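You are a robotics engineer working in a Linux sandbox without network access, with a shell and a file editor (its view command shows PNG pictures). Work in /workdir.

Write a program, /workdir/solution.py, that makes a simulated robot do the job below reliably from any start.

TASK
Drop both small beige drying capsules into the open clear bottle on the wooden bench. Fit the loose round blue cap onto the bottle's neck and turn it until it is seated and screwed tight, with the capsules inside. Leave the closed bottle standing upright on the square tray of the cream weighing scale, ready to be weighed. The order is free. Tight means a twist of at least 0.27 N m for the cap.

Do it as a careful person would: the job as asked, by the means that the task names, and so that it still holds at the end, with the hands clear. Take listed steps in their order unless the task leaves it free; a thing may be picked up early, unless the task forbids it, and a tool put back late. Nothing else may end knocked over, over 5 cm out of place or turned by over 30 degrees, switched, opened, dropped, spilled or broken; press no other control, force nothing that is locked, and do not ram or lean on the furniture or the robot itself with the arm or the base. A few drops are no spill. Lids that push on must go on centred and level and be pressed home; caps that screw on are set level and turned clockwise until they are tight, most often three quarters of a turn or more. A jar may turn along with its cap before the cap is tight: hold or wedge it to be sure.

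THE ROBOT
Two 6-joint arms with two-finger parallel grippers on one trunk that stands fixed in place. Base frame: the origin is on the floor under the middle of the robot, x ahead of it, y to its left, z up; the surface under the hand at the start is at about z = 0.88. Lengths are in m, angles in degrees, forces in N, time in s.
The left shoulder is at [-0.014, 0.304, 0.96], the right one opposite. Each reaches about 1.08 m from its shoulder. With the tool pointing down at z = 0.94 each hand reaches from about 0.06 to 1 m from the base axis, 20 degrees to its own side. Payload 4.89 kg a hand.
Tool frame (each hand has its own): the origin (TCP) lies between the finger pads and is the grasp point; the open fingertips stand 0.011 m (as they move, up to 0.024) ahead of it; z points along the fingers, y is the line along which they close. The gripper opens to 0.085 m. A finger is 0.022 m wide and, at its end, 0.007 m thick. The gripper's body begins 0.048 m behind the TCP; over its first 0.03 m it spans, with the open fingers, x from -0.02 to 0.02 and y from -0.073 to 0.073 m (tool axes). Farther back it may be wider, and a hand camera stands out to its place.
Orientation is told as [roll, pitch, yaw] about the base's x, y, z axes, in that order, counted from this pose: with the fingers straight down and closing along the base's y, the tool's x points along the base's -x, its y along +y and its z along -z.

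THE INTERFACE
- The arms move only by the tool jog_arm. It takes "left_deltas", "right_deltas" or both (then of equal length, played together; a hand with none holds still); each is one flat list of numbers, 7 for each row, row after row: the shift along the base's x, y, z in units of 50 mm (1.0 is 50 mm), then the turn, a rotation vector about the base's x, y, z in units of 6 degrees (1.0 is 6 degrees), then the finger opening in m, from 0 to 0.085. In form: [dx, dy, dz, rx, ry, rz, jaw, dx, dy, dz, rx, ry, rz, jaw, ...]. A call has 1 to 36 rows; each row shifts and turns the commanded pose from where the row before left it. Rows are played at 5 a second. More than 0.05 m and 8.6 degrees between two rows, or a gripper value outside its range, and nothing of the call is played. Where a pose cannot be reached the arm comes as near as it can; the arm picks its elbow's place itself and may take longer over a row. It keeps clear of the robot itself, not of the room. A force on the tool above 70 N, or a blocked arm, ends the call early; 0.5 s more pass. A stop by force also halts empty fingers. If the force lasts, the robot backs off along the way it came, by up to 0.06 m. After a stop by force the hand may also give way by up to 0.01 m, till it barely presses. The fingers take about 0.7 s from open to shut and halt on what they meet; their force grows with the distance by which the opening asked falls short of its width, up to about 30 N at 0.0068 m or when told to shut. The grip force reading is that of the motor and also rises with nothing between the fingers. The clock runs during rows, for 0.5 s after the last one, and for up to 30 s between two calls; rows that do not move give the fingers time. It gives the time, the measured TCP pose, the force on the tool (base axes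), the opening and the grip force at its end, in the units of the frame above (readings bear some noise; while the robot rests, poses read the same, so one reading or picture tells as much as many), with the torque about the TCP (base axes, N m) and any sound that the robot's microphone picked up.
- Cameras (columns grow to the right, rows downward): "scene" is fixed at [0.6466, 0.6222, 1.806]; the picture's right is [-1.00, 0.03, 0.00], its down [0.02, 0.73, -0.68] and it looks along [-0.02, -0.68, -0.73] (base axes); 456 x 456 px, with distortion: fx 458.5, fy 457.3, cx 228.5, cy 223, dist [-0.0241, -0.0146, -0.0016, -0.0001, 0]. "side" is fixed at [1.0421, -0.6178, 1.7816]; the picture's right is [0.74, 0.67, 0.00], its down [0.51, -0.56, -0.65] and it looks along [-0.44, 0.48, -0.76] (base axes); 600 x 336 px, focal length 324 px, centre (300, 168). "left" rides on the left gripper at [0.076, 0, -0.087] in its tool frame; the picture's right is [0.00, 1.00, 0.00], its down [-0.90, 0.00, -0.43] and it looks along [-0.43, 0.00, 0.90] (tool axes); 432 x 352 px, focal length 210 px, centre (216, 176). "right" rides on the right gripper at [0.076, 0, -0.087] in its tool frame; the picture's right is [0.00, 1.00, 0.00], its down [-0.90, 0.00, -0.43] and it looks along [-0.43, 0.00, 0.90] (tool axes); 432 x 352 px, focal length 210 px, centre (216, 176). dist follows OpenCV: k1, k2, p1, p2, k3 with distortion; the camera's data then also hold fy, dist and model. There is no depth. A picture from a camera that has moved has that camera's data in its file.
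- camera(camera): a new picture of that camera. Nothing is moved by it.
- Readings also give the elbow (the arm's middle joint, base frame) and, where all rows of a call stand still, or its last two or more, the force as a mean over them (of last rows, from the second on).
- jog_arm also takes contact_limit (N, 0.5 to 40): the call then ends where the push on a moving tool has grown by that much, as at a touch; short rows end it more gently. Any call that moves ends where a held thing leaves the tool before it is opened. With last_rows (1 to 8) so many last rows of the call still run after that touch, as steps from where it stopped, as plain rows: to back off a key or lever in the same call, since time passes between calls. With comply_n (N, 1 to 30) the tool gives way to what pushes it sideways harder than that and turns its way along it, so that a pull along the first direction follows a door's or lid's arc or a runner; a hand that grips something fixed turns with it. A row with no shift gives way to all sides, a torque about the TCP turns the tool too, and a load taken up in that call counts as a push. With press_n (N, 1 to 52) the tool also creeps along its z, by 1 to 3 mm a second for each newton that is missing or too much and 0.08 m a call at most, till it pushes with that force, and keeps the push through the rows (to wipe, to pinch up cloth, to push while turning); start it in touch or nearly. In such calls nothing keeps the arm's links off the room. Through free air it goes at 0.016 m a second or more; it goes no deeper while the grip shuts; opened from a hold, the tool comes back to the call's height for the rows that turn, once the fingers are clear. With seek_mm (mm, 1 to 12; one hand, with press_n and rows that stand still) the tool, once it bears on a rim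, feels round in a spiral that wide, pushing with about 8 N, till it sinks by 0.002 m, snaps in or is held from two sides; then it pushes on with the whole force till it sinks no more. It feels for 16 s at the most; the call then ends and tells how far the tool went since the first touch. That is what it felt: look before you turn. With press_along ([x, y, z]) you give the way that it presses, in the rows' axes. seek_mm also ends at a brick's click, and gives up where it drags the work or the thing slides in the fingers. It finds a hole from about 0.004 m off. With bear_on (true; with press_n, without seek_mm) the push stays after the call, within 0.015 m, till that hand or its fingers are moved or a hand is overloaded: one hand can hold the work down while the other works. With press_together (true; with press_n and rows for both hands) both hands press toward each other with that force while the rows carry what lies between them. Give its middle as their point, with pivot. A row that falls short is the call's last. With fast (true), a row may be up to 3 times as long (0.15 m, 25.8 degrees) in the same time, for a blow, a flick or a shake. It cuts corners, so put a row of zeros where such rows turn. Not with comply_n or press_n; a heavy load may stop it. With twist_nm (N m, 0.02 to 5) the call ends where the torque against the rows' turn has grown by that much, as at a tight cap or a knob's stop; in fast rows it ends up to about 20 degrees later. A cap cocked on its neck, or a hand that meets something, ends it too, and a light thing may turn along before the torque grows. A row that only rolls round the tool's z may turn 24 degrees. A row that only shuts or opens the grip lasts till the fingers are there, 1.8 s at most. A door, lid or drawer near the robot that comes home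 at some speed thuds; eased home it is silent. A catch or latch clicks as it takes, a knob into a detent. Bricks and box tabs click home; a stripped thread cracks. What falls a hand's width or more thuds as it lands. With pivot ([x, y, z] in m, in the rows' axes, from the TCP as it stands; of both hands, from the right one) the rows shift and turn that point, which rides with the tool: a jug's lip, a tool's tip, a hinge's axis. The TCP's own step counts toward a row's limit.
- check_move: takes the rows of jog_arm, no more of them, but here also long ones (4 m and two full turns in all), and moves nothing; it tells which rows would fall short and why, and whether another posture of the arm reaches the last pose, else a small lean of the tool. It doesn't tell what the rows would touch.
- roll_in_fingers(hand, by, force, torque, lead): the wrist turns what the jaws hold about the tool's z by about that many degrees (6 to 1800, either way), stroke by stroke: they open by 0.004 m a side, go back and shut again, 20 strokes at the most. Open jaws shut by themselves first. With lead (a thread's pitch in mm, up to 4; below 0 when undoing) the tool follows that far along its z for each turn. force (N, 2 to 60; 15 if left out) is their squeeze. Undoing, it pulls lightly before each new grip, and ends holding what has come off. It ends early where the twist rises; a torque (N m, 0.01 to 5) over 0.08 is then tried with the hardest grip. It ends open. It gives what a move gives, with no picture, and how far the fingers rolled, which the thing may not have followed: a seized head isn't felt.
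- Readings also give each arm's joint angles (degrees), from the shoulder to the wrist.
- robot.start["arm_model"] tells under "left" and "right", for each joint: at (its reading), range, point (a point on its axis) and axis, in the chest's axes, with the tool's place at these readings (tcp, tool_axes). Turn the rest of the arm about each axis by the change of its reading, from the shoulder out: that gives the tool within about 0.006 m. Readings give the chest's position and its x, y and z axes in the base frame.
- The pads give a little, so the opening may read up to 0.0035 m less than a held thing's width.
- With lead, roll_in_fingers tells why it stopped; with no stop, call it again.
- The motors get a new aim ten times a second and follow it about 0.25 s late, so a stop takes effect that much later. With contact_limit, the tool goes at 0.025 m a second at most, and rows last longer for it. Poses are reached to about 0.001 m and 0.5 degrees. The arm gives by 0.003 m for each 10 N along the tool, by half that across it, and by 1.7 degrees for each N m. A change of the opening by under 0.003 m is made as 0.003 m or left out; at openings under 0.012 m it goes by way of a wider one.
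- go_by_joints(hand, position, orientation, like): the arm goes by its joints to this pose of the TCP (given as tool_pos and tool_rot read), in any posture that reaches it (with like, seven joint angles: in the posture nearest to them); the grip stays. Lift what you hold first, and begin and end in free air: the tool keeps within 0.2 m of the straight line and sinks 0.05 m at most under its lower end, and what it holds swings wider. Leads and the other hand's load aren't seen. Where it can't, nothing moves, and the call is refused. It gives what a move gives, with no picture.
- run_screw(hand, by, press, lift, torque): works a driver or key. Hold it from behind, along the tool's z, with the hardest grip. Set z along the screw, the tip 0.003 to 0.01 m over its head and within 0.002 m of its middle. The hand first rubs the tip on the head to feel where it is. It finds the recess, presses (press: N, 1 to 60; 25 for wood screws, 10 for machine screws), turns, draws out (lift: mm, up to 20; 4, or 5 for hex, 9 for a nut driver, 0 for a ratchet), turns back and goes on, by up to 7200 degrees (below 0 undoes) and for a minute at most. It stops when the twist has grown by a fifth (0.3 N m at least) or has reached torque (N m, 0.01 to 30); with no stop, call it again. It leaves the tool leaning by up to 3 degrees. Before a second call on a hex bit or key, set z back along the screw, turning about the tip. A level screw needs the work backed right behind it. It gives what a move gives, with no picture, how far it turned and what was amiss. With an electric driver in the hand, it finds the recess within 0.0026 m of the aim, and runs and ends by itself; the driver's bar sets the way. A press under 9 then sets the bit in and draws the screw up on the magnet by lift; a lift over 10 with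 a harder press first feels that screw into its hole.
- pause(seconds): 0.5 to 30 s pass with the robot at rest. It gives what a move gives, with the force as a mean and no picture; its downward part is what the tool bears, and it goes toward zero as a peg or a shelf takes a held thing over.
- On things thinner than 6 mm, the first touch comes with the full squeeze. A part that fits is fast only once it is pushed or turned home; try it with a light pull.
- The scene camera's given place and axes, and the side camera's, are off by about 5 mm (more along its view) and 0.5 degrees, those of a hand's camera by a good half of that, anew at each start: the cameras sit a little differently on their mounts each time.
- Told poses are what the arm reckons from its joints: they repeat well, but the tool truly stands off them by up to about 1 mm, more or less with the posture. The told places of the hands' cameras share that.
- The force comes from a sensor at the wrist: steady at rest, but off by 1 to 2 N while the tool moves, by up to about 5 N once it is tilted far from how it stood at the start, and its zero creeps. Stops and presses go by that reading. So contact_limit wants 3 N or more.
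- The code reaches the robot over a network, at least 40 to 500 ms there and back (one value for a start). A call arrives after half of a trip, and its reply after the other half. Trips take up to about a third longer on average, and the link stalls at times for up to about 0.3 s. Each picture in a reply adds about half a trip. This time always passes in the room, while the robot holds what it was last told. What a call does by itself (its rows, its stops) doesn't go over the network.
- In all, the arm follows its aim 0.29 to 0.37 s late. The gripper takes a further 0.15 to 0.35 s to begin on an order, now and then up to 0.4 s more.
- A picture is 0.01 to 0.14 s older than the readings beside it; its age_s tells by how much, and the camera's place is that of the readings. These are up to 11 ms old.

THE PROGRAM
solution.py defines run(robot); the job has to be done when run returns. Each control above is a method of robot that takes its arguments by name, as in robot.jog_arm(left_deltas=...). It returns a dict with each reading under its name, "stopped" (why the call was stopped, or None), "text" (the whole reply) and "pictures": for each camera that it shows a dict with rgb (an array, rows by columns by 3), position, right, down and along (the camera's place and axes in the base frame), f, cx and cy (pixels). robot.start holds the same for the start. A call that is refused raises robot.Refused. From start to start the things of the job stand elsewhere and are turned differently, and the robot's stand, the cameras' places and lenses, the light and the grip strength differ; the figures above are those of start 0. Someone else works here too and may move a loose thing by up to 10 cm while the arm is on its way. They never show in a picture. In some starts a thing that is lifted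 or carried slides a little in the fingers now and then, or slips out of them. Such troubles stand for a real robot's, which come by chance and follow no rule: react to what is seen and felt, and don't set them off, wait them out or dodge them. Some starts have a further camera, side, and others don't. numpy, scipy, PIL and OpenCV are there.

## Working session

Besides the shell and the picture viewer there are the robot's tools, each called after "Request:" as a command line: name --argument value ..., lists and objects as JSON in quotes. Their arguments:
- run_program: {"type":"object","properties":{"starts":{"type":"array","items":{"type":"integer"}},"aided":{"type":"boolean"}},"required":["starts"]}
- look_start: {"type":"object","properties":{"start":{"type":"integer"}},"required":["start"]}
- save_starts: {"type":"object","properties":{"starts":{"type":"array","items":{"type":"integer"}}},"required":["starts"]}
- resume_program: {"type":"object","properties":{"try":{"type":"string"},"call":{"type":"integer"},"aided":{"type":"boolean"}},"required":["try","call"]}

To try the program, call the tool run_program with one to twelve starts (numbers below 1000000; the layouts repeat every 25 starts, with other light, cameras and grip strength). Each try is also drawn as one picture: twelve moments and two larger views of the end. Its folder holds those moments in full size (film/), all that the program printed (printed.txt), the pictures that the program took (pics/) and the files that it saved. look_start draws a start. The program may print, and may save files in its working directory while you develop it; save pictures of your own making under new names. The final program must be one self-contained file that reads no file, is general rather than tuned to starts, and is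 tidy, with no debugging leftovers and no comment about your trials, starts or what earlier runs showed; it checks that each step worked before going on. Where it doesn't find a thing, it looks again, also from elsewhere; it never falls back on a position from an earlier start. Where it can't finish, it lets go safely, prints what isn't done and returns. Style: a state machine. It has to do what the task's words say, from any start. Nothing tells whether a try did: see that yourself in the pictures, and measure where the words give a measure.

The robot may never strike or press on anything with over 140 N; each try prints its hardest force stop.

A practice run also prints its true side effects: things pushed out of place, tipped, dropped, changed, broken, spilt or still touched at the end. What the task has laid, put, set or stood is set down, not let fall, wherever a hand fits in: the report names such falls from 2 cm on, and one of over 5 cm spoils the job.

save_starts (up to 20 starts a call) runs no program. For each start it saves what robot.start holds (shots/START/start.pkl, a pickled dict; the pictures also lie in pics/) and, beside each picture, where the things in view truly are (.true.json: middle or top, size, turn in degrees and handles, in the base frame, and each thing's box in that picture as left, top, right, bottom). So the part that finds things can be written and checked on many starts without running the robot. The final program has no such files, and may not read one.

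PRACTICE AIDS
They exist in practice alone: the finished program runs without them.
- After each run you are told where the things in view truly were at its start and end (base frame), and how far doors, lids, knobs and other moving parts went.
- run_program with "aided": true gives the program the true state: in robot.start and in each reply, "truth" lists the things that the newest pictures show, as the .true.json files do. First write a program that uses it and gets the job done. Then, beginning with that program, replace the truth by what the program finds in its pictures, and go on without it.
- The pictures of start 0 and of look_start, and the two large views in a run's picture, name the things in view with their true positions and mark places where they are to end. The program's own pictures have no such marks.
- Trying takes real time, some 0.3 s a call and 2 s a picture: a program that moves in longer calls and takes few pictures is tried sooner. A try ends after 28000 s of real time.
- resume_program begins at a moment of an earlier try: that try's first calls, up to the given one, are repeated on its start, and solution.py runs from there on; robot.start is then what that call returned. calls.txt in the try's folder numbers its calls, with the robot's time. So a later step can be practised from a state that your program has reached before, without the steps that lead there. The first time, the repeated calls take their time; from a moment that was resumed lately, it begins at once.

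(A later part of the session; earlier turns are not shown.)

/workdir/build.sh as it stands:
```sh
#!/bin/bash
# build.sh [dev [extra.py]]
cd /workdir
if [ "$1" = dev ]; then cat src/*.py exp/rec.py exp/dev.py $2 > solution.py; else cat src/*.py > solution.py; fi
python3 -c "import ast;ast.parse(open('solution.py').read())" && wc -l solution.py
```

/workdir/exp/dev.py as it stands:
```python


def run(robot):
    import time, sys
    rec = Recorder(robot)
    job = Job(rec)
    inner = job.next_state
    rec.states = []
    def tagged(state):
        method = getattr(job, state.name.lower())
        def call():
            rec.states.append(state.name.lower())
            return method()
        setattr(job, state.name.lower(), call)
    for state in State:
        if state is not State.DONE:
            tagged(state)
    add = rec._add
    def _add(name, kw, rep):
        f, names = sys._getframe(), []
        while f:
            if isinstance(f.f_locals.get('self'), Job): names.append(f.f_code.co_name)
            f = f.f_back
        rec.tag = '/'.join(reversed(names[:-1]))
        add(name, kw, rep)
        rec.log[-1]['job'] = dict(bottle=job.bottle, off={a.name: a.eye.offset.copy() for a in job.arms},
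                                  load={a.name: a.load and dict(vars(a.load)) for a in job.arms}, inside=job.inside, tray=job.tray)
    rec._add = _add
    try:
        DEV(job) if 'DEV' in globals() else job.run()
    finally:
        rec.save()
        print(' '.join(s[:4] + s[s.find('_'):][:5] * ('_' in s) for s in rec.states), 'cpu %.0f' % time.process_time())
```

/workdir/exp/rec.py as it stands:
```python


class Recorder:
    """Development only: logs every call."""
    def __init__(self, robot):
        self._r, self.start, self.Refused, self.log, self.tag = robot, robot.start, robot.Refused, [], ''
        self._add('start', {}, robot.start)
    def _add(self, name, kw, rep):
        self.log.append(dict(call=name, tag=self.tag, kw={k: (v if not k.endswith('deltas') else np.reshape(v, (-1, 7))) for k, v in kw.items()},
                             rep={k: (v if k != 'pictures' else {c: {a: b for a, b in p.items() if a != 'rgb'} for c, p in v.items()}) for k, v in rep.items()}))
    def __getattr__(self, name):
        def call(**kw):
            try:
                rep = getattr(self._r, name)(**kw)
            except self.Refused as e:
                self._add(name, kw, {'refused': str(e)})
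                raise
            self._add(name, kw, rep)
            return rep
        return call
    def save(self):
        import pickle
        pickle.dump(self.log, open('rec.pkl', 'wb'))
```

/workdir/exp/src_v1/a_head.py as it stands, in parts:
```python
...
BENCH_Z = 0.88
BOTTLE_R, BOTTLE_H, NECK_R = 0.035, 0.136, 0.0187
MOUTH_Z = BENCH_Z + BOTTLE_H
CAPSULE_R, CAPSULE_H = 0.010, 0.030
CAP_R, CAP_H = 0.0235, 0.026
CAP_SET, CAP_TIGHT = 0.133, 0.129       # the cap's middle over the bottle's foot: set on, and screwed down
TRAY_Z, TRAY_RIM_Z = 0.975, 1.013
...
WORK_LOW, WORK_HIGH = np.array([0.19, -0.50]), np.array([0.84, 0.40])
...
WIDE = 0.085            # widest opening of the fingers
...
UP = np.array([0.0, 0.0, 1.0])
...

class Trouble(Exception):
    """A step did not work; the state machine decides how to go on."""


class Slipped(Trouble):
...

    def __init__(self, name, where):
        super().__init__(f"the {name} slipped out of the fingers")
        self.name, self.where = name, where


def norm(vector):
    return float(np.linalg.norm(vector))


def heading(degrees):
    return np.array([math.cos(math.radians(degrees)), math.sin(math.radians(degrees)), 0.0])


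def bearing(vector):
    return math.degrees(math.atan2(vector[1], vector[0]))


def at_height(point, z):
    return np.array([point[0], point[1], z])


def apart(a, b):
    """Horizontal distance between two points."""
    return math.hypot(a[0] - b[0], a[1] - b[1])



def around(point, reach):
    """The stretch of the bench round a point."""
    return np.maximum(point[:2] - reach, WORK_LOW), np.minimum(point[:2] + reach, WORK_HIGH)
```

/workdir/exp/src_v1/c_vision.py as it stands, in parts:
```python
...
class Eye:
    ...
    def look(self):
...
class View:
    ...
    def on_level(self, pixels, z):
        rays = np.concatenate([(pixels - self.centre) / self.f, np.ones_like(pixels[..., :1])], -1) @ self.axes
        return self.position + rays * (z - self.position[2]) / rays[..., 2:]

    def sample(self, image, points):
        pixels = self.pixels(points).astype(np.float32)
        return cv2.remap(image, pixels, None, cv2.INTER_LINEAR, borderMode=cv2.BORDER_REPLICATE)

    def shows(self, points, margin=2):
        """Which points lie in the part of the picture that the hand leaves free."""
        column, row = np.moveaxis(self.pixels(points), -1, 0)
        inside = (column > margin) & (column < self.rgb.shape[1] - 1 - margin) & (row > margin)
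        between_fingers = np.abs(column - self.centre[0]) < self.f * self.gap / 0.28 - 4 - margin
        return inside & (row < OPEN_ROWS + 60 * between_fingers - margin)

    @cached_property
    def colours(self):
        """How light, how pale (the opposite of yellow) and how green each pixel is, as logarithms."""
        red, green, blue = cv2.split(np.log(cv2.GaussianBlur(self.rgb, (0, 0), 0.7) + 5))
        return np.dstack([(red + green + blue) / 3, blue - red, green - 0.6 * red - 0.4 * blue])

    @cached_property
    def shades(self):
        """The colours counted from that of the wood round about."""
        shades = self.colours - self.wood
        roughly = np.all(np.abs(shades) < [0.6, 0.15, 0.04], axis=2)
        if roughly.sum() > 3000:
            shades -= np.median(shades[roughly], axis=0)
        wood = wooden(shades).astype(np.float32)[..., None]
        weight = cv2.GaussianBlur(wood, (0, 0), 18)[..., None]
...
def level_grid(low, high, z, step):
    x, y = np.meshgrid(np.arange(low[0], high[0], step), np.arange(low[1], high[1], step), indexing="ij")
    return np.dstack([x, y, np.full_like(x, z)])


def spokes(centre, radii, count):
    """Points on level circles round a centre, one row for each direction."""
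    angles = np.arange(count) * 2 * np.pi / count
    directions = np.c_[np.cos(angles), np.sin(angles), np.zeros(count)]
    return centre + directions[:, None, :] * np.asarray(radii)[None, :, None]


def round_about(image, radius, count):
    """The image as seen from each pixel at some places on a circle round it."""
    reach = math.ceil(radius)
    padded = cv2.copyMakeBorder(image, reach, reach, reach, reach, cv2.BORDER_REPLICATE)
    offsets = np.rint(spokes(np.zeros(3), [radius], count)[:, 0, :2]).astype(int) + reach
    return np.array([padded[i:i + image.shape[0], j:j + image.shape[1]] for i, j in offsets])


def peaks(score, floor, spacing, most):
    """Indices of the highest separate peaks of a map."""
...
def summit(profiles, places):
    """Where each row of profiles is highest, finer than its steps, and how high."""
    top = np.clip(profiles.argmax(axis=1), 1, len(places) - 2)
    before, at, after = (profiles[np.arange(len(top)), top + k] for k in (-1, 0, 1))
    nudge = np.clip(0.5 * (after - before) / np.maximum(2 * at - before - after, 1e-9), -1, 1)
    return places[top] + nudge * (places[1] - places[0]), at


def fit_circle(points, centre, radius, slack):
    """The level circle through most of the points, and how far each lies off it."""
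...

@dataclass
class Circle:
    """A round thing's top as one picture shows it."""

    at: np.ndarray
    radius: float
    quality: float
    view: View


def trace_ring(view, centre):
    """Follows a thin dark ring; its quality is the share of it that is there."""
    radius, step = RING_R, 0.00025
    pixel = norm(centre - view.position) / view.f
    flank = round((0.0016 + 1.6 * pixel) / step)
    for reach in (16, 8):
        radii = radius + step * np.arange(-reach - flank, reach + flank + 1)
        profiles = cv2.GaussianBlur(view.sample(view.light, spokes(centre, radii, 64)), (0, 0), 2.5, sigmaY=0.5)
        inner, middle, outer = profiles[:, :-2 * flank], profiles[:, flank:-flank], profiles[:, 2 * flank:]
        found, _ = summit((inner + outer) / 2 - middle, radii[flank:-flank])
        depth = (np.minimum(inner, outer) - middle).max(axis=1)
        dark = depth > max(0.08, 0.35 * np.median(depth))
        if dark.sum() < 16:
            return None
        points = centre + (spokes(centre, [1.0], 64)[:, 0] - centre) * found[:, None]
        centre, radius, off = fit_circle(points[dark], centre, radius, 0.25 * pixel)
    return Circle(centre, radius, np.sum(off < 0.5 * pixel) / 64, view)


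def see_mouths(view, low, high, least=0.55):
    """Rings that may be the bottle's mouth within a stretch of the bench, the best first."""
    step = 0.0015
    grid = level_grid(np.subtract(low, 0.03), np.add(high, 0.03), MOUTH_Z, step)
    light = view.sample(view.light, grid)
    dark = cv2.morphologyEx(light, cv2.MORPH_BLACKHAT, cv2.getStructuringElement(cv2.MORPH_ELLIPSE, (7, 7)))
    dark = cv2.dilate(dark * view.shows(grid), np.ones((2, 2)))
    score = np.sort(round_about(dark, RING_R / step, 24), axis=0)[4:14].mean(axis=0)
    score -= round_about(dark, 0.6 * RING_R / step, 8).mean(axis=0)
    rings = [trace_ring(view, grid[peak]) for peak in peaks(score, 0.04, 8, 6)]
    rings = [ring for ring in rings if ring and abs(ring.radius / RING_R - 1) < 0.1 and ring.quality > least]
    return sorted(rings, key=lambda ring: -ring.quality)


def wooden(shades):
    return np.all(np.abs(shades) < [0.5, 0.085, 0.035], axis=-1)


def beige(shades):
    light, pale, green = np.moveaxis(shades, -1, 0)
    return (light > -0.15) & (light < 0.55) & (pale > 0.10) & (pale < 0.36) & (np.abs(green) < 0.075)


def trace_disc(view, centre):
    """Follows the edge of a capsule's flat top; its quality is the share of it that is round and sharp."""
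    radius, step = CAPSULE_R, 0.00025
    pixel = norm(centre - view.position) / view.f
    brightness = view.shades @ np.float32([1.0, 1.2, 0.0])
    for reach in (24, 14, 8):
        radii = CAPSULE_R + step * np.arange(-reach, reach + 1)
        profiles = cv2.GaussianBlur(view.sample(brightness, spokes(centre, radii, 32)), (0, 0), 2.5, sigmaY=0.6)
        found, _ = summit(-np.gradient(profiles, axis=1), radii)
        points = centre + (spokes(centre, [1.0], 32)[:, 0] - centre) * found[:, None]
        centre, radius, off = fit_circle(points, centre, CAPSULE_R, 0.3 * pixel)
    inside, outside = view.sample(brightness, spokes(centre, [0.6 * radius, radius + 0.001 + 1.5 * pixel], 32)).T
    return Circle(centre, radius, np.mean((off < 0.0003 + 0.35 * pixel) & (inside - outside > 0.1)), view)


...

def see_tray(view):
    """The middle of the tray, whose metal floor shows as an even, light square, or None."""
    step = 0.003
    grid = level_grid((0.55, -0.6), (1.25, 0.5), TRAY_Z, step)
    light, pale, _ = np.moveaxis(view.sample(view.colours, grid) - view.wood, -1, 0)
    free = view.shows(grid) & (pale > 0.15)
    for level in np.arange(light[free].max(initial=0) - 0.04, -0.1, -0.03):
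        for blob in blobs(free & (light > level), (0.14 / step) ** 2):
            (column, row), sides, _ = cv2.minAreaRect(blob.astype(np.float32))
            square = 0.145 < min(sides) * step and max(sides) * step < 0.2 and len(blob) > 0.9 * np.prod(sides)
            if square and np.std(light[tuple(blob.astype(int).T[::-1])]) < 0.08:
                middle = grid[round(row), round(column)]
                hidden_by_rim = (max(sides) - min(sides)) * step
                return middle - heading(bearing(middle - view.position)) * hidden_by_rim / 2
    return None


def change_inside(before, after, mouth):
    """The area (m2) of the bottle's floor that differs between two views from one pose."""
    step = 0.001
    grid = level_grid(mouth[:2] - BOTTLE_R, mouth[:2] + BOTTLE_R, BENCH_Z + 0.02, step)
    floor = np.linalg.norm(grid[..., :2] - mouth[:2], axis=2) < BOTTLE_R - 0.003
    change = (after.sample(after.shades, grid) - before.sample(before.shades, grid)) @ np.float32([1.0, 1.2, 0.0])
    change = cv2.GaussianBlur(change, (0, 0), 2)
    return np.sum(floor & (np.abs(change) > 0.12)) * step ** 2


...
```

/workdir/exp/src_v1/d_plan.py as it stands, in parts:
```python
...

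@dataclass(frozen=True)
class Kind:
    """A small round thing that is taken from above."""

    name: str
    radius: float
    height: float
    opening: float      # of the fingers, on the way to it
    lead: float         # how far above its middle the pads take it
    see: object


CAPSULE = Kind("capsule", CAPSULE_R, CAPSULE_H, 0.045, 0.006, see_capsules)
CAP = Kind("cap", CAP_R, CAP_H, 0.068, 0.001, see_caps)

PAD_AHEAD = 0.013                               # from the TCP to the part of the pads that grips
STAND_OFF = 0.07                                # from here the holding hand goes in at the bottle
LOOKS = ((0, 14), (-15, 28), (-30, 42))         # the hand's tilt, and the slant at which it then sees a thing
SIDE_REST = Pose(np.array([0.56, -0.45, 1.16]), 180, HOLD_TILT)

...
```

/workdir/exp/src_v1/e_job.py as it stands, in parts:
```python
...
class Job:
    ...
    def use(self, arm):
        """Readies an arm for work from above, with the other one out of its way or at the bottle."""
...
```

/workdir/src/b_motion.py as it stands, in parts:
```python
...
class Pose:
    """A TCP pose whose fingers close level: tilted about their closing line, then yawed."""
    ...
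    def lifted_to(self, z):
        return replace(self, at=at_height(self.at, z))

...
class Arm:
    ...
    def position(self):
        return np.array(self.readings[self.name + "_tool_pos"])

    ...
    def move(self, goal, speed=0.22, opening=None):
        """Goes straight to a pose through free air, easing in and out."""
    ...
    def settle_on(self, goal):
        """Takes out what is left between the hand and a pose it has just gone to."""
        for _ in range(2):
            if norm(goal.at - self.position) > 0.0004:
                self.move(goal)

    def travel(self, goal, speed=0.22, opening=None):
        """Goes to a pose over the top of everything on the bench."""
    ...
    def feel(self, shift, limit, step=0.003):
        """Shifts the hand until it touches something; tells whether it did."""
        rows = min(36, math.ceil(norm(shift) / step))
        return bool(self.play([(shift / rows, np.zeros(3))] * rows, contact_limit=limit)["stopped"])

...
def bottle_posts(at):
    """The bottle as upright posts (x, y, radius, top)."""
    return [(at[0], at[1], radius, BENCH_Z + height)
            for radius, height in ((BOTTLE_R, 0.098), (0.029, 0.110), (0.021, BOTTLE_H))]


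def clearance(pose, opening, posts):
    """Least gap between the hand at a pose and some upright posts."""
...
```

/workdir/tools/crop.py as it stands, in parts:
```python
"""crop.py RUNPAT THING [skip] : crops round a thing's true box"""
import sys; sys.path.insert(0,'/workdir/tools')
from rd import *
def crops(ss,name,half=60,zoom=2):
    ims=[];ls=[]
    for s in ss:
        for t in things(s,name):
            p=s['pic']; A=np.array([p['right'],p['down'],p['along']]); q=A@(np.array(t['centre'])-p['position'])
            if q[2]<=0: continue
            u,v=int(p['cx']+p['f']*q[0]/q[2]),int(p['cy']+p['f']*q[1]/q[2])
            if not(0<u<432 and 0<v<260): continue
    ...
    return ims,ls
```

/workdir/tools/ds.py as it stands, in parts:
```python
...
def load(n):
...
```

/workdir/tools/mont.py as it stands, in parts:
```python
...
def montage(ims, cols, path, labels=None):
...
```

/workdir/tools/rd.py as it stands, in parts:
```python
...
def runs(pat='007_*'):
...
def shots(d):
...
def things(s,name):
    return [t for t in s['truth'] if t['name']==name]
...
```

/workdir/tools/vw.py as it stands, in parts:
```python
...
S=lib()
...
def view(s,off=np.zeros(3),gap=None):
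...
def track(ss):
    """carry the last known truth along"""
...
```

```bash
cd /workdir && python3 tools/tl.py 010_start14 18,60 | cut -c1-230; echo; python3 tools/tl.py 010_start2 36,60 | cut -c1-250;  echo; python3 tools/tl.py 010_start6 50,60 | cut -c1-250; python3 - <<'E'
import pickle
l=pickle.load(open('/workdir/runs/010_start6/rec.pkl','rb'))
print(l[-1]['rep']['text'][:900]); print(l[-1]['kw']['right_deltas'].sum(0))
E
```

```text
18 calibrate l  [ 533.2   50.5 1079.9] [  0.3   0.2 -89.8] w85.2 F [-0.1  0.4  0. ] Tz-0.01  
19 calibrate CAM l desicca[492. -52. 895.] sample [534.  88. 948.] desicca[328. 238. 895.] cap[470. 240. 893.]
20 calibrate l  [ 540.6   82.9 1079.7] [ -0.2 -14.8 -35.3] w85.2 F [-0.6  0.1  0.2] Tz0.03  
21 calibrate CAM l desicca[492. -52. 895.] sample [534.  88. 948.] desicca[328. 238. 895.] cap[470. 240. 893.]
22 calibrate l  [ 533.6  127.1 1079.7] [ 0.3 -0.1 90. ] w85.2 F [-0.5  0.1  0.4] Tz0.00  
23 calibrate CAM l desicca[492. -52. 895.] sample [534.  88. 948.] desicca[328. 238. 895.] cap[470. 240. 893.]
24  l  [ 565.4   66.  1079.6] [  0.   -0.2 -34.9] w85.2 F [-0.5  0.1  0.2] Tz0.00  
25  CAM l desicca[492. -52. 895.] sample [534.  88. 948.] desicca[328. 238. 895.] cap[470. 240. 893.]
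26 inspect l  [ 334.4  235.8 1080.1] [ -0.1  -0.3 -33.9] w45.2 F [-0.3 -0.1  0.1] Tz-0.01  
27 inspect/spot CAM l desicca[492. -52. 895.] sample [534.  88. 948.] desicca[328. 238. 895.] cap[470. 240. 893.]
28  l  [ 328.8  238.9 1080.1] [  0.1   0.2 -33.9] w45.2 F [ 0.2 -0.4  0.1] Tz0.00  
29  l  [328.5 238.8 959.2] [ -0.2   0.1 -33.9] w45.2 F [-0.6 -0.5  0.3] Tz0.01  
30 spot CAM l desicca[492. -52. 895.] sample [534.  88. 948.] desicca[328. 238. 895.] cap[470. 240. 893.]
31 close_in l {'contact_limit': 5} [328.8 237.8 914. ] [ -0.2   0.1 -33.9] w45.2 F [-0.9  0.   0.6] Tz0.01  
32  l  [328.1 238.5 914.1] [ -0.2   0.  -33.9] w19.6 F [-1.1  0.   0.6] Tz0.01  
33  l  [ 327.7  238.2 1079.8] [  0.1   0.2 -33.9] w19.6 F [-0.4  0.3 -0.3] Tz-0.02 [-0.4 -0.  19.1] 
34  l  [ 327.7  238.2 1079.8] [  0.1   0.2 -33.9] w50.4 F [-0.4  0.3 -0.4] Tz-0.01  
35  r {'seconds': 3} [ 380.1 -549.9 1199.4] [ 0.  -0.1  0.1] w85.2 F [ 0.3  0.7 -0.3] Tz0.02  
36  CAM l desicca[492. -52. 895.] sample [534.  88. 948.] desicca[-698. 1084.   15.] cap[470. 240. 893.]
37 inspect/use/park l  [ 361.   499.2 1199.6] [-0.2 -0.1 -0.1] w50.4 F [-0.4  0.   0.1] Tz0.00  
38 inspect r  [ 499.9  -46.3 1079.4] [-0.2  0.1 39.9] w45.2 F [ 0.8 -0.3 -0.3] Tz0.00  
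39 inspect/spot CAM r desicca[492. -52. 895.] sample [534.  88. 948.] desicca[-698. 1084.   15.] cap[470. 240. 893.]
40  r  [ 492.8  -51.1 1080.6] [ 0.3  0.1 40.5] w45.2 F [ 0.9  0.3 -0.4] Tz0.00  
41  r  [491.9 -51.1 959.1] [-0.2 -0.4 41. ] w45.2 F [-0.2  0.5  0.4] Tz0.02  
42 spot CAM r desicca[492. -52. 895.] sample [534.  88. 948.] desicca[-698. 1084.   15.] cap[470. 240. 893.]
43 close_in r {'contact_limit': 5} [490.7 -52.  914.2] [-0.2 -0.4 41. ] w45.2 F [0.  0.5 0. ] Tz0.02  
44  r  [490.7 -52.  914.3] [-0.2 -0.4 41. ] w19.2 F [0.1 0.6 0.1] Tz0.03  
45  r  [ 489.7  -52.3 1079.5] [-0.2 -0.4 41. ] w19.2 F [ 0.1  0.1 -1. ] Tz0.00 [ 0.1 -0.  19.3] 
46  r  [ 489.8  -52.4 1079.4] [ 0.3 -0.4 41. ] w49.6 F [ 0.5  0.3 -0.6] Tz-0.01  
47  r {'seconds': 3} [ 489.8  -52.4 1079.4] [ 0.3 -0.4 41. ] w49.6 F [ 0.4  0.3 -0.7] Tz0.00  
48  CAM r desicca[404. -46. 889.] sample [534.  88. 948.] desicca[-698. 1084.   15.] cap[470. 240. 893.]
49 inspect/use/park r  [ 380.5 -549.6 1200.4] [-0.2  0.1 -0.2] w49.6 F [ 0.5  0.4 -0.4] Tz0.00  
50 inspect l  [ 785.9   20.7 1080.5] [  0.1 -14.9 -28.4] w45.2 F [-0.7  0.6 -0.2] Tz0.01  
51 inspect/spot CAM l desicca[404. -46. 889.] sample [534.  88. 948.] desicca[-698. 1084.   15.]
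52 inspect l  [ 786.8  -15.5 1079.4] [  0.2 -15.   30.7] w45.2 F [ 0.   0.5 -0.1] Tz-0.01  
53 inspect/spot CAM l desicca[404. -46. 889.] sample [534.  88. 948.] desicca[-698. 1084.   15.]
54 inspect l  [ 817.7   40.2 1079.6] [  0.1 -15.2 -88.7] w45.2 F [-0.5  0.6  0.2] Tz0.03  
55 inspect/spot CAM l desicca[404. -46. 889.] sample [534.  88. 948.] desicca[-698. 1084.   15.]

36  r {'seconds': 3} [ 367.5 -318.2 1079.7] [ 0.   0.2 18.1] w50.4 F [-0.1  0.2 -0.6] Tz-0.01  
37  CAM r desicca[ 369. -318.  895.] sample [525.  34. 948.] desicca[457.  37. 895.]
38 inspect/use/park r  [ 380.6 -550.4 1200.2] [ 0.  -0.4  0.3] w50.4 F [-0.2  0.3  0.1] Tz0.00  
39 inspect l  [ 459.4   30.4 1079.8] [  0.2   0.1 -43.9] w45.1 F [-0.6 -0.7 -0.5] Tz-0.01  
40 inspect/spot CAM l desicca[ 369. -318.  895.] sample [525.  34. 948.] desicca[457.  37. 895.] cap[404. 190. 893.]
41  l  [ 457.2   36.3 1080.3] [ -0.2   0.  -29.2] w45.1 F [-0.3 -1.2  0.4] Tz-0.01  
42  l  [457.2  37.  959.3] [ -0.2   0.  -29.2] w45.1 F [ 0.  -0.4  0.1] Tz0.01  
43 spot CAM l desicca[ 369. -318.  895.] sample [525.  34. 948.] desicca[457.  37. 895.] cap[404. 190. 893.]
44 close_in l {'contact_limit': 5} [457.   37.  932.8] [ -0.1  -0.1 -29.2] w45.1 F [ 0.  -0.7  1.3] Tz0.00  stopped in row 8 (left hand): the force on the tool changed by as much as was asked; the c

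50 park l  [ 361.   499.3 1201.1] [ 0.2 -0.1 -0.3] w50.2 F [ 1.4  0.  -0.7] Tz-0.01  
51  r  [ 283.2 -401.4 1079.7] [0.  0.1 4.9] w60.4 F [-0.1  0.2  0.2] Tz0.02  
52  CAM r desicca[ 277. -402.  889.] sample [370.  18. 948.] desicca[314. 140. 895.]
53  r  [ 279.6 -396.4 1079.7] [ 0.1 -0.1 64.3] w60.4 F [ 0.2 -0.1  1. ] Tz-0.01  
54  CAM r desicca[ 277. -402.  889.] sample [370.  18. 948.] desicca[314. 140. 895.]
55  r  [ 271.1 -386.7 1080. ] [ 0.  -5.1 23. ] w60.4 F [ 0.8 -0.4  0.4] Tz0.01  
time_s: 110.9
left_tool_pos: [0.361, 0.4992, 1.2011]
left_tool_rot: [0.2, -0.1, -0.3]
left_contact_force: [0.6, 0.0, -0.9]
left_torque: [-0.02, 0.08, 0.0]
left_grip_width: 0.0502
left_gripper_force: 0.1
left_joint angles: [-40.2, -27.7, 0.0, 101.9, 74.5, 90.0, -40.5]
left_elbow: [-0.086, 0.2868, 1.336]
right_tool_pos: [0.2711, -0.3867, 1.08]
right_tool_rot: [0.0, -5.1, 23.0]
right_contact_force: [0.8, -0.4, 0.4]
right_torque: [0.07, 0.12, 0.01]
right_grip_width: 0.0604
right_gripper_force: 0.0
right_joint angles: [-36.6, -53.1, 0.0, 128.1, 77.6, 85.6, -59.5]
right_elbow: [-0.2089, -0.2119, 1.2151]
right hand out of reach, approached as far as the arm can: row 10 (row 10: the arm would meet the robot's body; short by 0.002 m and 7.0 degrees)
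right joints allow a turn about the tool's z of: [230.0, -110.0]
chest position: [-0.0, 0.0001, 0.9598]
chest axes: [[1.0, 0.0, 0.0], [0.0, 1.0, 0.0]
[-5.05937662e-01  5.43156387e-01  6.00000000e-03  1.54524862e-01
 -2.06746318e+00 -1.99302315e+01  1.44000000e+00]
```

```bash
cd /workdir && cat > exp/e7.py <<'E'


def DEV(job):
    """probe the hand's envelope against the bottle"""
    arm = job.left
    job.use(arm)
    def where():
        arm.eye.look()
        t = [t for t in arm.readings['truth'] if t['name'] == 'sample bottle']
        return np.array(t[0]['centre']) if t else None
    arm.travel(Pose(np.array([0.5, 0.08, 1.15]), -35), opening=0.045)
    b = where()
    for d, beta in ((0.056, 0), (0.060, 0), (0.064, 0), (0.068, 0), (0.072, 0), (0.064, 15), (0.068, 27), (0.074, 27), (0.080, 27), (0.080, 45), (0.088, 45), (0.096, 60), (0.10, 90), (0.108, 90)):
        at = b - d * heading(-35)
        pose = Pose(at_height(at, 1.03), -35 - beta)
        arm.move(pose); arm.settle_on(pose)
        f0, t0 = arm.force, arm.torque
        hit = arm.feel((0.914 - 1.03) * UP, 3, 0.0033)
        z = arm.position[2]
        model = next((h for h in np.arange(1.03, 0.9, -0.001) if clearance(pose.lifted_to(h), 0.045, bottle_posts(b)) < 0), 0)
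        print(d, beta, hit, '%.4f' % z, 'model %.3f' % model, np.round(arm.force - f0, 1), np.round(arm.torque - t0, 2))
        arm.move(arm.pose.lifted_to(1.04))
        nb = where()
        if nb is not None:
            if apart(nb, b) > 0.0015: print('moved', nb - b)
            b = nb
E
./build.sh dev exp/e7.py
```

```text
1466 solution.py
```

Request:
run_program --starts '[20]' --aided true

```text
start 20: the program ran to its end; ended at 203 s after 79 calls; force stops 0; side effects: none; picture: runs/011_start20/film.png
truly, at the start (base frame, m): desiccant capsule middle [0.332, -0.32, 0.895], turned 173.0 degrees; sample bottle middle [0.556, 0.048, 0.948], turned 33.0 degrees; desiccant capsule middle [0.341, 0.072, 0.895], turned -32.0 degrees; counting scale dish top [0.97, -0.17, 0.975], turned -90.0 degrees; cap middle [0.424, 0.19, 0.893], turned -90.0 degrees; sanding block middle [0.514, 0.31, 0.895], turned -10.0 degrees; ground spacer middle [0.594, 0.2, 0.886], turned -78.0 degrees
truly, at the end (base frame, m): desiccant capsule middle [0.332, -0.32, 0.895], turned 173.0 degrees; sample bottle middle [0.556, 0.048, 0.948], turned 33.0 degrees; desiccant capsule middle [0.341, 0.072, 0.895], turned -32.0 degrees; counting scale dish top [0.97, -0.17, 0.975], turned -90.0 degrees; cap middle [0.424, 0.19, 0.893], turned -90.0 degrees; ground spacer middle [0.594, 0.2, 0.886], turned -78.0 degrees; sanding block middle [0.514, 0.31, 0.895], turned -10.0 degrees; large nut middle [0.592, -0.096, 0.888], turned -96.0 degrees; large nut middle [0.683, -0.05, 0.888], turned -96.0 degrees; large nut middle [0.682, -0.096, 0.888], turned -97.0 degrees; hex bolt middle [0.58, -0.174, 0.887], turned -89.0 degrees; large nut middle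 [0.729, -0.05, 0.888], turned -86.0 degrees; square nut blank middle [0.6, 0.43, 0.885], turned -90.0 degrees; hex bolt middle [0.703, -0.174, 0.887], turned -83.0 degrees; battery pack middle [0.7, -0.54, 0.909], turned -90.0 degrees; battery pack middle [0.68, -0.43, 0.909], turned -90.0 degrees
truly, parts that move: fitting bench second drawer slides from 0 (shut) to 370 (open) mm: 0 at the start, 0 to 0 on the way, 0 at the end; thickness gauge switch turns from 0 (shut) to 90 (open) degrees: 0 at the start, 0 to 0 on the way, 0 at the end; counting scale zero button slides from 0 (shut) to 4 (open) mm: -0 at the start, -0 to -0 on the way, -0 at the end; fitting bench third drawer slides from 0 (shut) to 370 (open) mm: 0 at the start, 0 to 0 on the way, 0 at the end
0.056 0 True 0.9325 model 0.930 [ 0.1 -0.6  0.1] [0.08 0.   0.01]
0.06 0 True 0.9325 model 0.919 [ 0.2 -0.3  1.2] [-0.02 -0.03  0.03]
0.064 0 True 0.9324 model 0.904 [-0.4  0.1  0.7] [-0.01 -0.08 -0.01]
0.068 0 True 0.9326 model 0.000 [0.2 0.7 1.1] [-0.14  0.02  0.  ]
0.072 0 False 0.9150 model 0.000 [-0.6  0.   0.3] [-0.01 -0.05  0.01]
0.064 15 True 0.9324 model 0.904 [0.2 0.2 0.7] [0.   0.02 0.  ]
0.068 27 True 0.9322 model 0.000 [ 0.  -0.2  1. ] [-0.04 -0.03  0.02]
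0.074 27 False 0.9146 model 0.000 [-0.3 -0.5  0.1] [ 0.06 -0.07 -0.02]
0.08 27 False 0.9153 model 0.000 [-0.6  0.  -0.5] [ 0.01 -0.08  0.02]
0.08 45 False 0.9152 model 0.000 [ 0.3 -0.1  0.1] [0.04 0.04 0.  ]
0.088 45 False 0.9150 model 0.000 [-0.1  0.1  0.1] [ 0.02 -0.01  0.02]
0.096 60 False 0.9143 model 0.000 [-0.6  0.   0.6] [ 0.02 -0.09 -0.01]
0.1 90 False 0.9149 model 0.932 [ 0.  -0.3 -0.3] [ 0.04 -0.01  0.01]
0.108 90 False 0.9151 model 0.912 [ 0.1  0.  -0.3] [0. 0. 0.]
 cpu 1
```

```bash
cd /workdir && python3 - <<'E'
import sys; sys.path.insert(0,'/workdir/tools')
from crop import *
A=[];L=[]
for d in runs('010_*'):
    ss=[s for s in shots(d) if s['cam'] in('left','right')]
    for s in ss: s['truth']=[t for t in s['truth'] if t.get('tilt',0)>45]
    a,l=crops(ss,'desiccant capsule',24,4); A+=a[:6]; L+=l[:6]
    print(d,len(a))
B=[];M=[]
for d in runs('010_*'):
    ss=[s for s in shots(d) if s['cam'] in('left','right')]
    for s in ss: s['truth']=[t for t in s['truth'] if 45<t.get('tilt',0)<135]
    a,l=crops(ss,'cap',48,2); B+=a[:8]; M+=l[:8]
montage(A[:24]+B[:16],8,'/workdir/view/a.png',L[:24]+M[:16])
print([t for s in ss for t in s['truth']][:1])
E
```

```text
/workdir/runs/010_start1 23
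/workdir/runs/010_start2 0
/workdir/runs/010_start5 25
/workdir/runs/010_start6 3
/workdir/runs/010_start10 28
/workdir/runs/010_start14 1
[{'name': 'desiccant capsule', 'centre': [0.404, -0.046, 0.889], 'size': [0.02, 0.02, 0.03], 'yaw': -80.0, 'tilt': 90, 'foot_top_z': [0.876, 0.902]}]
```

View /workdir/view/a.png

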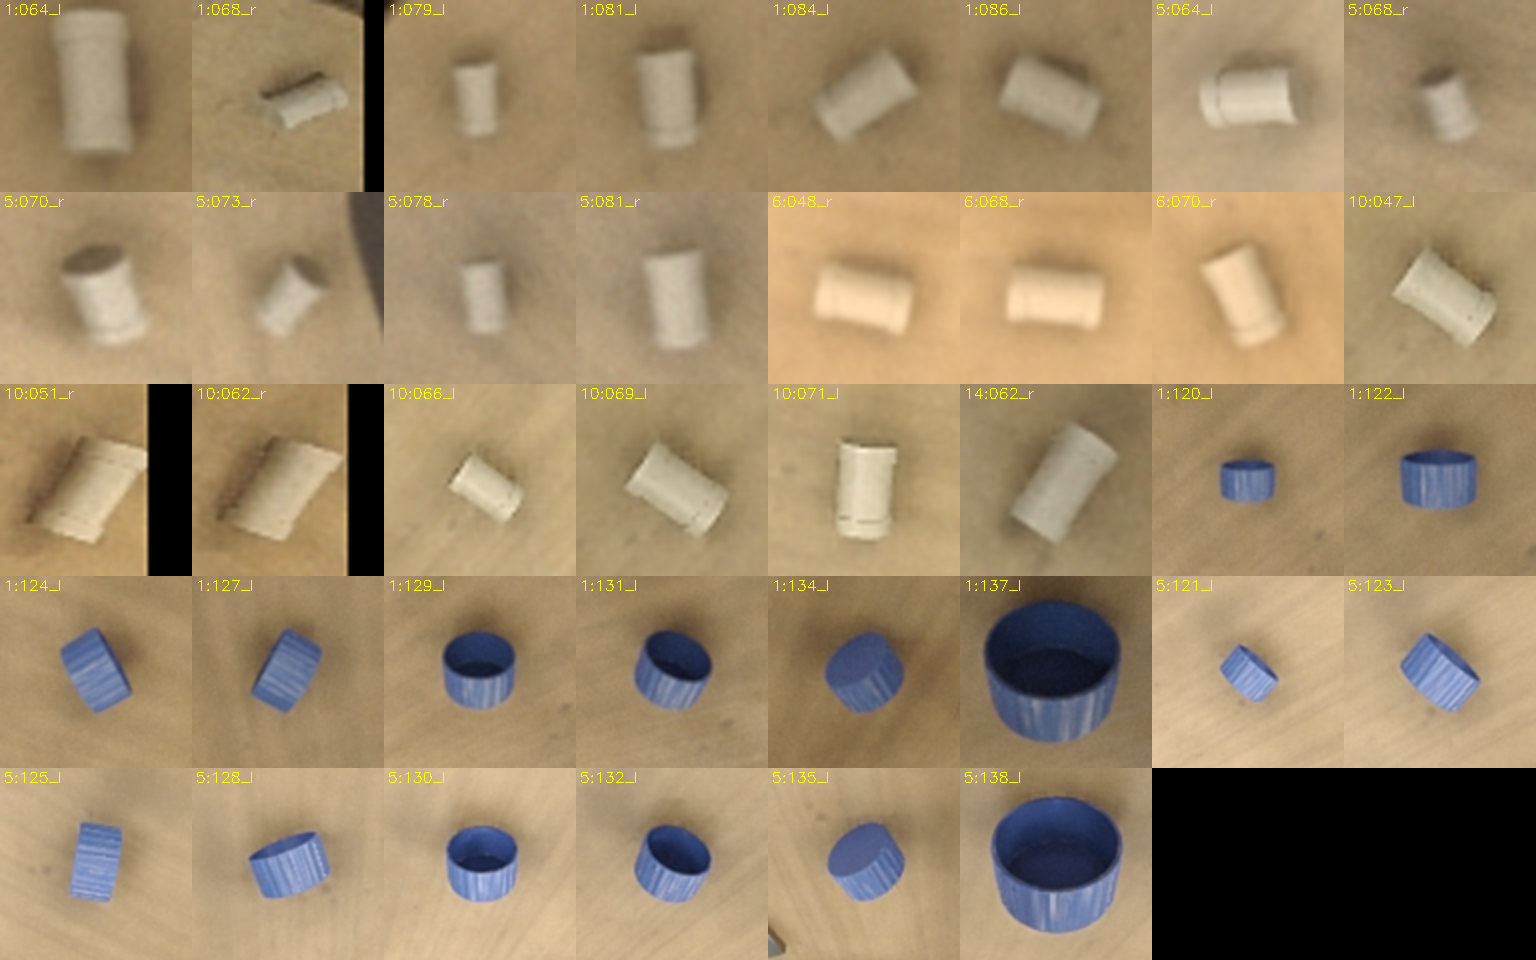

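```bash
cd /workdir && python3 - <<'E'
import re
p='src/a_head.py'; s=open(p).read()
s=s.replace('''class Trouble(Exception):''','''@dataclass(frozen=True)
class Kind:
    """One of the job's things, taken as a cylinder, and how a hand takes it."""

    name: str
    radius: float
    height: float
    opening: float      # of the fingers, on the way to it
    rise: float         # when it stands: how far above its middle the pads take it
    lean: float         # when it has fallen: the hand's tilt,
    lead: float         # and how far ahead of the TCP its middle is held


CAPSULE = Kind("capsule", CAPSULE_R, CAPSULE_H, 0.045, 0.006, -30, 0.022)
CAP = Kind("cap", CAP_R, CAP_H, 0.068, 0.001, -30, 0.018)
BOTTLE = Kind("bottle", BOTTLE_R, CAP_TIGHT + CAP_H / 2, WIDE, 0.0, -18, 0.003)


class Trouble(Exception):''')
s=s.replace('''    def __init__(self, name, where):
        super().__init__(f"the {name} slipped out of the fingers")
        self.name, self.where = name, where''','''    def __init__(self, kind, where):
        super().__init__(f"the {kind.name} slipped out of the fingers")
        self.kind, self.where = kind, where''')
s=s.replace('''def at_height(point, z):''','''def nearest_turn(degrees, to):
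    """The same direction, counted within half a turn of another."""
    return to + (degrees - to + 180) % 360 - 180


def at_height(point, z):''')
s=s.replace('''


def around(point, reach):
    """The stretch of the bench round a point."""
    return np.maximum(point[:2] - reach, WORK_LOW), np.minimum(point[:2] + reach, WORK_HIGH)
''','''

def around(point, reach):
    """The stretch of the bench round a point."""
    return point[:2] - reach, point[:2] + reach

''')
open(p,'w').write(s)

p='src/c_vision.py'; s=open(p).read()
a=s.index('def trace_disc('); b=s.index('def see_tray(')
new='''@dataclass
class Drum:
    """A thing as fitted to a picture; the closed bottle is known by its cap. The axis points to its top."""

    kind: Kind
    at: np.ndarray
    axis: np.ndarray
    misfit: float = 0.0

    @property
    def upright(self):
        return self.axis[2] > 0.5

    @property
    def lying(self):
        return abs(self.axis[2]) < 0.5

    @property
    def middle(self):
        return self.at - (self.kind is BOTTLE) * (CAP_TIGHT - BOTTLE.height / 2) * self.axis

    @property
    def post(self):
        kind = self.kind
        if self.lying:
            return (*self.middle[:2], math.hypot(kind.radius, kind.height / 2), BENCH_Z + 2 * kind.radius)
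        return (*self.at[:2], kind.radius, BENCH_Z + kind.height)


def blobs(mask, least):
    """The pixels (column, row) of each patch of a mask, the largest first."""
    mask = cv2.morphologyEx(mask.astype(np.uint8), cv2.MORPH_OPEN, np.ones((3, 3), np.uint8))
    count, labels, stats, _ = cv2.connectedComponentsWithStats(mask, connectivity=4)
    large = sorted((i for i in range(1, count) if stats[i, 4] >= least), key=lambda i: -stats[i, 4])
    return [np.argwhere(labels == i)[:, ::-1].astype(float) for i in large[:8]]


def beige_spots(view, low, high):
    """Places in a stretch of the bench that have a capsule's colour and about its size."""
    step = 0.002
    grid = level_grid(low - 0.02, high + 0.02, BENCH_Z + CAPSULE_H, step)
    shades = view.sample(view.shades, grid)
    like = (beige(shades) & view.shows(grid)).astype(np.float32)
    score = cv2.blur(like, (7, 7)) - round_about(like, 0.020 / step, 16).mean(axis=0)
    score *= round_about(wooden(shades).astype(np.float32), 0.024 / step, 16).mean(axis=0) > 0.3
    return [grid[peak] for peak in peaks(score, 0.45, 8, 10)]


def plain_beige(view, points, shading):
    """Whether some points all have a capsule's colour, allowing for so much difference in light."""
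    shades = view.sample(view.shades, points).reshape(-1, 3)
    light, pale, _ = shades.mean(axis=0)
    return light > -0.02 and 0.12 < pale < 0.35 and np.all(shades.std(axis=0) < [shading, 0.02, 0.02])


def standing_capsule(view, centre):
    """Follows the edge of a capsule's flat top, which has to be round and sharp; None if it is not."""
    radius, step = CAPSULE_R, 0.00025
    pixel = norm(centre - view.position) / view.f
    for reach in (24, 14, 8):
        radii = CAPSULE_R + step * np.arange(-reach, reach + 1)
        profiles = cv2.GaussianBlur(view.sample(view.pallor, spokes(centre, radii, 32)), (0, 0), 2.5, sigmaY=0.6)
        found, _ = summit(-np.gradient(profiles, axis=1), radii)
        points = centre + (spokes(centre, [1.0], 32)[:, 0] - centre) * found[:, None]
        centre, radius, off = fit_circle(points, centre, CAPSULE_R, 0.3 * pixel)
    inside, outside = view.sample(view.pallor, spokes(centre, [0.6 * radius, radius + 0.001 + 1.5 * pixel], 32)).T
    quality = np.mean((off < 0.0003 + 0.35 * pixel) & (inside - outside > 0.1))
    top = spokes(centre, [0.0, 0.002, 0.004, 0.006], 12)
    if quality > 0.8 and 0.94 < radius / CAPSULE_R < 1.12 and plain_beige(view, top, 0.06):
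        return Drum(CAPSULE, centre - UP * CAPSULE_H / 2, UP, 0.002 * (1 - quality))
    return None


def lying_capsule(view, spot):
    """A capsule on its side shows from above as a pale oblong of its length and width; None if there is none."""
    step = 0.0005
    spot = view.on_level(view.pixels(spot), BENCH_Z + 1.3 * CAPSULE_R)
    grid = level_grid(*around(spot, 0.03), spot[2], step)
    pallor = view.sample(view.pallor, grid)
    core = np.median(pallor[np.linalg.norm(grid - spot, axis=2) < 0.005])
    for blob in blobs(pallor > 0.4 * core, 0.5 * CAPSULE_R * CAPSULE_H / step ** 2)[:1]:
        points = grid[tuple(blob.astype(int).T[::-1])]
        centre = points.mean(axis=0)
        spread, directions = np.linalg.eigh(np.cov(points.T))
        width, length = np.sqrt(12 * spread[1:])
        misfit = max(abs(length - CAPSULE_H), abs(width - 1.8 * CAPSULE_R))
        filled = len(points) * step ** 2 > 0.95 * width * length
        back = centre + np.linspace(-0.01, 0.005, 8)[None, :, None] * directions[:, 2]
        if misfit < 0.0035 and filled and plain_beige(view, back, 0.06):
            return Drum(CAPSULE, at_height(centre, BENCH_Z + CAPSULE_R), directions[:, 2], 0.001 + misfit)
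    return None


def see_capsules(view, low, high):
    """Capsules within a stretch of the bench."""
    spots = beige_spots(view, np.maximum(low, WORK_LOW - 0.05), np.minimum(high, WORK_HIGH))
    return list(filter(None, (standing_capsule(view, spot) or lying_capsule(view, spot) for spot in spots)))


OUTWARD = spokes(np.zeros(3), [1.0], 48)[:, 0, :2]


def cap_face(centre, axis, radii):
    """Points on circles in the end of the cap that an axis points to."""
    across = np.cross(axis, np.eye(3)[np.abs(axis).argmin()])
    across /= norm(across)
    circles = spokes(np.zeros(3), radii, 96)[..., :2] @ np.array([across, np.cross(axis, across)])
    return centre + axis * CAP_H / 2 + circles


def cap_outline(view, centre, axis):
    """The outermost pixel of the cap in each of the directions OUTWARD."""
    pixels = view.pixels(np.vstack([cap_face(centre, end * axis, [CAP_R])[:, 0] for end in (1, -1)]))
    return pixels[(OUTWARD @ pixels.T).argmax(axis=1)]


def blue_blobs(view):
    return blobs((view.blueness > 0.1) & (np.abs(view.colours[..., 2] - view.wood[2]) < 0.12), 60)


def fit_cap(view, blob, place, guess):
    """Fits the cap to a blob's pixels, then to the edge of the blue.

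    place turns the free numbers (all in m) into the cap's centre and axis.
    """
    def outline(free):
        return cap_outline(view, *place(free))

    def misses(free):
        return (np.sum(outline(free) * OUTWARD, axis=1) - extent)[usable]

    def fit(start, loss):
        return least_squares(misses, start, loss=loss, f_scale=0.5, x_scale=0.01, max_nfev=30).x

    outermost = blob[(OUTWARD @ blob.T).argmax(axis=1)]
    extent = np.sum(outermost * OUTWARD, axis=1) + 0.5
    usable = np.all((outermost > 3) & (outermost < np.array(view.light.shape[::-1]) - 4), axis=1)
    if usable.sum() < 20:
        return Drum(CAP, *place(np.array(guess)), math.inf)
    free, steps = fit(fit(np.array(guess, dtype=float), "soft_l1"), "cauchy"), np.arange(-3, 3.1, 0.25)
    off = np.sort(np.abs(misses(free)))[:round(0.8 * usable.sum())].mean()
    for _ in range(2):
        edge = outline(free)
        across = (edge[:, None] + OUTWARD[:, None] * steps[:, None]).astype(np.float32)
        profiles = cv2.remap(view.blueness, across, None, cv2.INTER_LINEAR, borderMode=cv2.BORDER_REPLICATE)
        extent = np.sum(edge * OUTWARD, axis=1) + summit(-np.gradient(profiles, axis=1), steps)[0]
        free = fit(free, "cauchy")
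    centre, axis = place(free)
    return Drum(CAP, centre, axis, off * norm(centre - view.position) / view.f)


def fit_standing_cap(view, blob, z):
    return fit_cap(view, blob, lambda free: (at_height(free, z), UP), view.on_level(blob.mean(axis=0), z)[:2])


def fit_lying_cap(view, blob, z):
    def place(free):
        return at_height(free, z), heading(math.degrees(free[2] / CAP_R))

    spot = view.on_level(blob.mean(axis=0), z)
    fits = [fit_cap(view, blob, place, [*spot[:2], CAP_R * math.radians(turn)]) for turn in (0, 60, 120)]
    return min(fits, key=lambda cap: cap.misfit)


def unevenness(view, cap):
    """How much the light differs over the end of the cap that faces the camera, and that end's direction."""
    facing_end = cap.axis * np.sign((view.position - cap.at) @ cap.axis)
    light = view.sample(view.colours, cap_face(cap.at, facing_end, CAP_R * np.linspace(0.1, 0.8, 8)))[..., 0]
    return np.ptp(np.percentile(light, [5, 95])), facing_end


def see_caps(view, low, high, kind):
    """The loose cap, or the closed bottle by its cap, standing or fallen within a stretch of the bench."""
    levels = [(BENCH_Z + CAP_H / 2, BENCH_Z + CAP_R)]
    if kind is BOTTLE:
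        levels = [(z + CAP_TIGHT, z + BOTTLE_R) for z in (BENCH_Z, TRAY_Z)]
    found = []
    for blob in blue_blobs(view):
        fits = []
        for standing, lying in levels:
            for fit, z in ((fit_standing_cap, standing), (fit_lying_cap, lying)):
                spot = view.on_level(blob.mean(axis=0), z)
                if np.all(spot[:2] > low) and np.all(spot[:2] < high) and view.shows(spot, 6):
                    fits.append(fit(view, blob, z))
        cap = min(fits, key=lambda cap: cap.misfit + 0.0002 * cap.lying, default=None)
        if cap and cap.misfit < 0.002:
            uneven, facing_end = unevenness(view, cap)
            flat = uneven < 0.25 or (kind is BOTTLE and not cap.lying)
            found.append(replace(cap, kind=kind, axis=facing_end if flat else -facing_end))
    return found


def see_cap_near(view, expected):
    """The level cap close to the camera, held or on the bottle, or None."""
    middle = view.pixels(expected)
    size = view.f * CAP_R / norm(expected - view.position)
    for blob in blue_blobs(view):
        blob = blob[np.linalg.norm(blob - middle, axis=1) < 2.2 * size]
        if len(blob) > 1.2 * size ** 2:
            cap = fit_cap(view, blob, lambda free: (free, UP), expected)
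            if cap.misfit < 0.002:
                return cap
    return None


def see(kind, view, low, high):
    """The things of a kind that a view shows within a stretch of the bench, the best first."""
    found = see_capsules(view, low, high) if kind is CAPSULE else see_caps(view, low, high, kind)
    return sorted(found, key=lambda thing: thing.misfit)


'''
s=s[:a]+new+s[b:]
s=s.replace('''    @cached_property
    def blueness(self):''','''    @cached_property
    def pallor(self):
        """Zero on wood and above zero on a capsule."""
        return self.shades @ np.float32([1.0, 1.2, 0.0])

    @cached_property
    def blueness(self):''')
s=s.replace('''    change = (after.sample(after.shades, grid) - before.sample(before.shades, grid)) @ np.float32([1.0, 1.2, 0.0])
    change = cv2.GaussianBlur(change, (0, 0), 2)''','''    change = cv2.GaussianBlur(after.sample(after.pallor, grid) - before.sample(before.pallor, grid), (0, 0), 2)''')
s=s.replace("level_grid(np.subtract(low, 0.03), np.add(high, 0.03), MOUTH_Z, step)","level_grid(low - 0.03, high + 0.03, MOUTH_Z, step)")
open(p,'w').write(s)
p='src/d_plan.py'; s=open(p).read()
a=s.index('@dataclass(frozen=True)\nclass Kind'); b=s.index('PAD_AHEAD =')
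open(p,'w').write(s[:a]+s[b:])
E
cat > tools/evcap.py <<'E'
import sys; sys.path.insert(0,'/workdir/tools')
from vw import *
import time, collections
from multiprocessing import Pool
def work(d):
    out=[]
    for s in track(shots(d)):
        if s['cam'] not in('left','right') or s['tag']=='start': continue
        h=s['cam']
        if abs(s['rd'][h+'_gripper_force'])>8 or s['rd'][h+'_tool_rot'][1]>50: continue
        t=things(s,'cap')
        z=s['known']['cap']['centre'][2] if 'cap' in s['known'] else 0.893
        b=s['known'].get('sample bottle')
        closed=b is not None and 'cap' in s['known'] and np.linalg.norm(np.array(b['centre'])-s['known']['cap']['centre'])<0.065
        if not closed and z>0.91: continue
        v=view(s); t0=time.time()
        kind=S.BOTTLE if closed else S.CAP
        f=S.see(kind,v,S.WORK_LOW,S.WORK_HIGH+[0.25*closed,0]); dt=time.time()-t0
        c=np.array(s['known']['cap']['centre']) if 'cap' in s['known'] else None
        tilt=s['known']['cap'].get('tilt',0) if c is not None else 0
        vis=bool(t) and bool(v.shows(c,15))
        tp=[x for x in f if c is not None and S.apart(x.at,c)<0.015]
        for x in f:
            if not any(x is y for y in tp): out.append(('FP',kind.name,s['name'],x.at.round(3),x.axis.round(1),round(x.misfit*1e3,2)))
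        if vis and not tp: out.append(('MISS',kind.name,s['name'],c,tilt))
        for x in tp:
            u,e=S.unevenness(v,x); cos=abs(e@(v.position-x.at))/S.norm(v.position-x.at)
            ang=None
            if closed and tilt>45:
                a=c-b['centre']; ang=(S.bearing(x.axis)-S.bearing(a)+180)%360-180
            out.append(('TP',kind.name,s['name'],tilt,x.axis.round(2),round(x.misfit*1e3,2),round(float(u),2),round(cos,2),round(S.norm(v.position-x.at),2),round(S.apart(x.at,c)*1e3,1),ang,dt))
    return out
if __name__=='__main__':
    with Pool(4) as p: R=[x for o in p.map(work,[d for pat in sys.argv[1:] for d in runs(pat)]) for x in o]
    pickle.dump(R,open('/tmp/evcap.pkl','wb'))
    print(collections.Counter(r[:2] for r in R))
    for r in [r for r in R if r[0]!='TP'][:25]: print(*r)
E
nproc; time python3 tools/evcap.py '009_*' '010_*'
```

```text
2
Counter({('TP', 'cap'): 267, ('TP', 'bottle'): 33, ('MISS', 'bottle'): 19, ('FP', 'cap'): 4, ('MISS', 'cap'): 2})
MISS bottle 8:148_l [ 0.517 -0.027  0.913] 91
MISS bottle 8:152_l [ 0.517 -0.027  0.913] 91
MISS bottle 8:170_l [ 0.517 -0.027  0.913] 91
MISS bottle 8:179_l [ 0.517 -0.027  0.913] 91
MISS bottle 8:181_l [ 0.517 -0.027  0.913] 91
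MISS bottle 8:193_r [ 0.517 -0.027  0.913] 91
MISS bottle 8:204_l [ 0.517 -0.027  0.913] 91
MISS bottle 8:206_l [ 0.517 -0.027  0.913] 91
MISS bottle 8:208_l [ 0.517 -0.027  0.913] 91
MISS bottle 8:214_r [ 0.517 -0.027  0.913] 91
MISS bottle 8:225_l [ 0.517 -0.027  0.913] 91
MISS bottle 8:235_l [ 0.517 -0.027  0.913] 91
MISS bottle 8:258_l [ 0.517 -0.027  0.913] 91
MISS bottle 8:260_l [ 0.517 -0.027  0.913] 91
MISS bottle 8:262_l [ 0.517 -0.027  0.913] 91
MISS bottle 8:264_l [ 0.517 -0.027  0.913] 91
MISS bottle 8:268_r [ 0.517 -0.027  0.913] 91
MISS bottle 8:278_l [ 0.517 -0.027  0.913] 91
MISS bottle 8:289_l [ 0.517 -0.027  0.913] 91
FP cap 12:015_r [0.543 0.172 0.904] [-0.  1.  0.] 1.71
MISS cap 13:013_r [0.475 0.24  0.893] 0
FP cap 15:013_r [0.432 0.125 0.904] [0.3 1.  0. ] 1.32
FP cap 15:015_r [0.439 0.126 0.904] [-0.1  1.   0. ] 1.23
FP cap 15:031_r [0.446 0.131 0.904] [-1.  -0.2 -0. ] 1.47
MISS cap 24:029_r [0.48  0.08  0.893] 0
real	0m52.865s
user	1m40.553s
sys	0m1.528s
```

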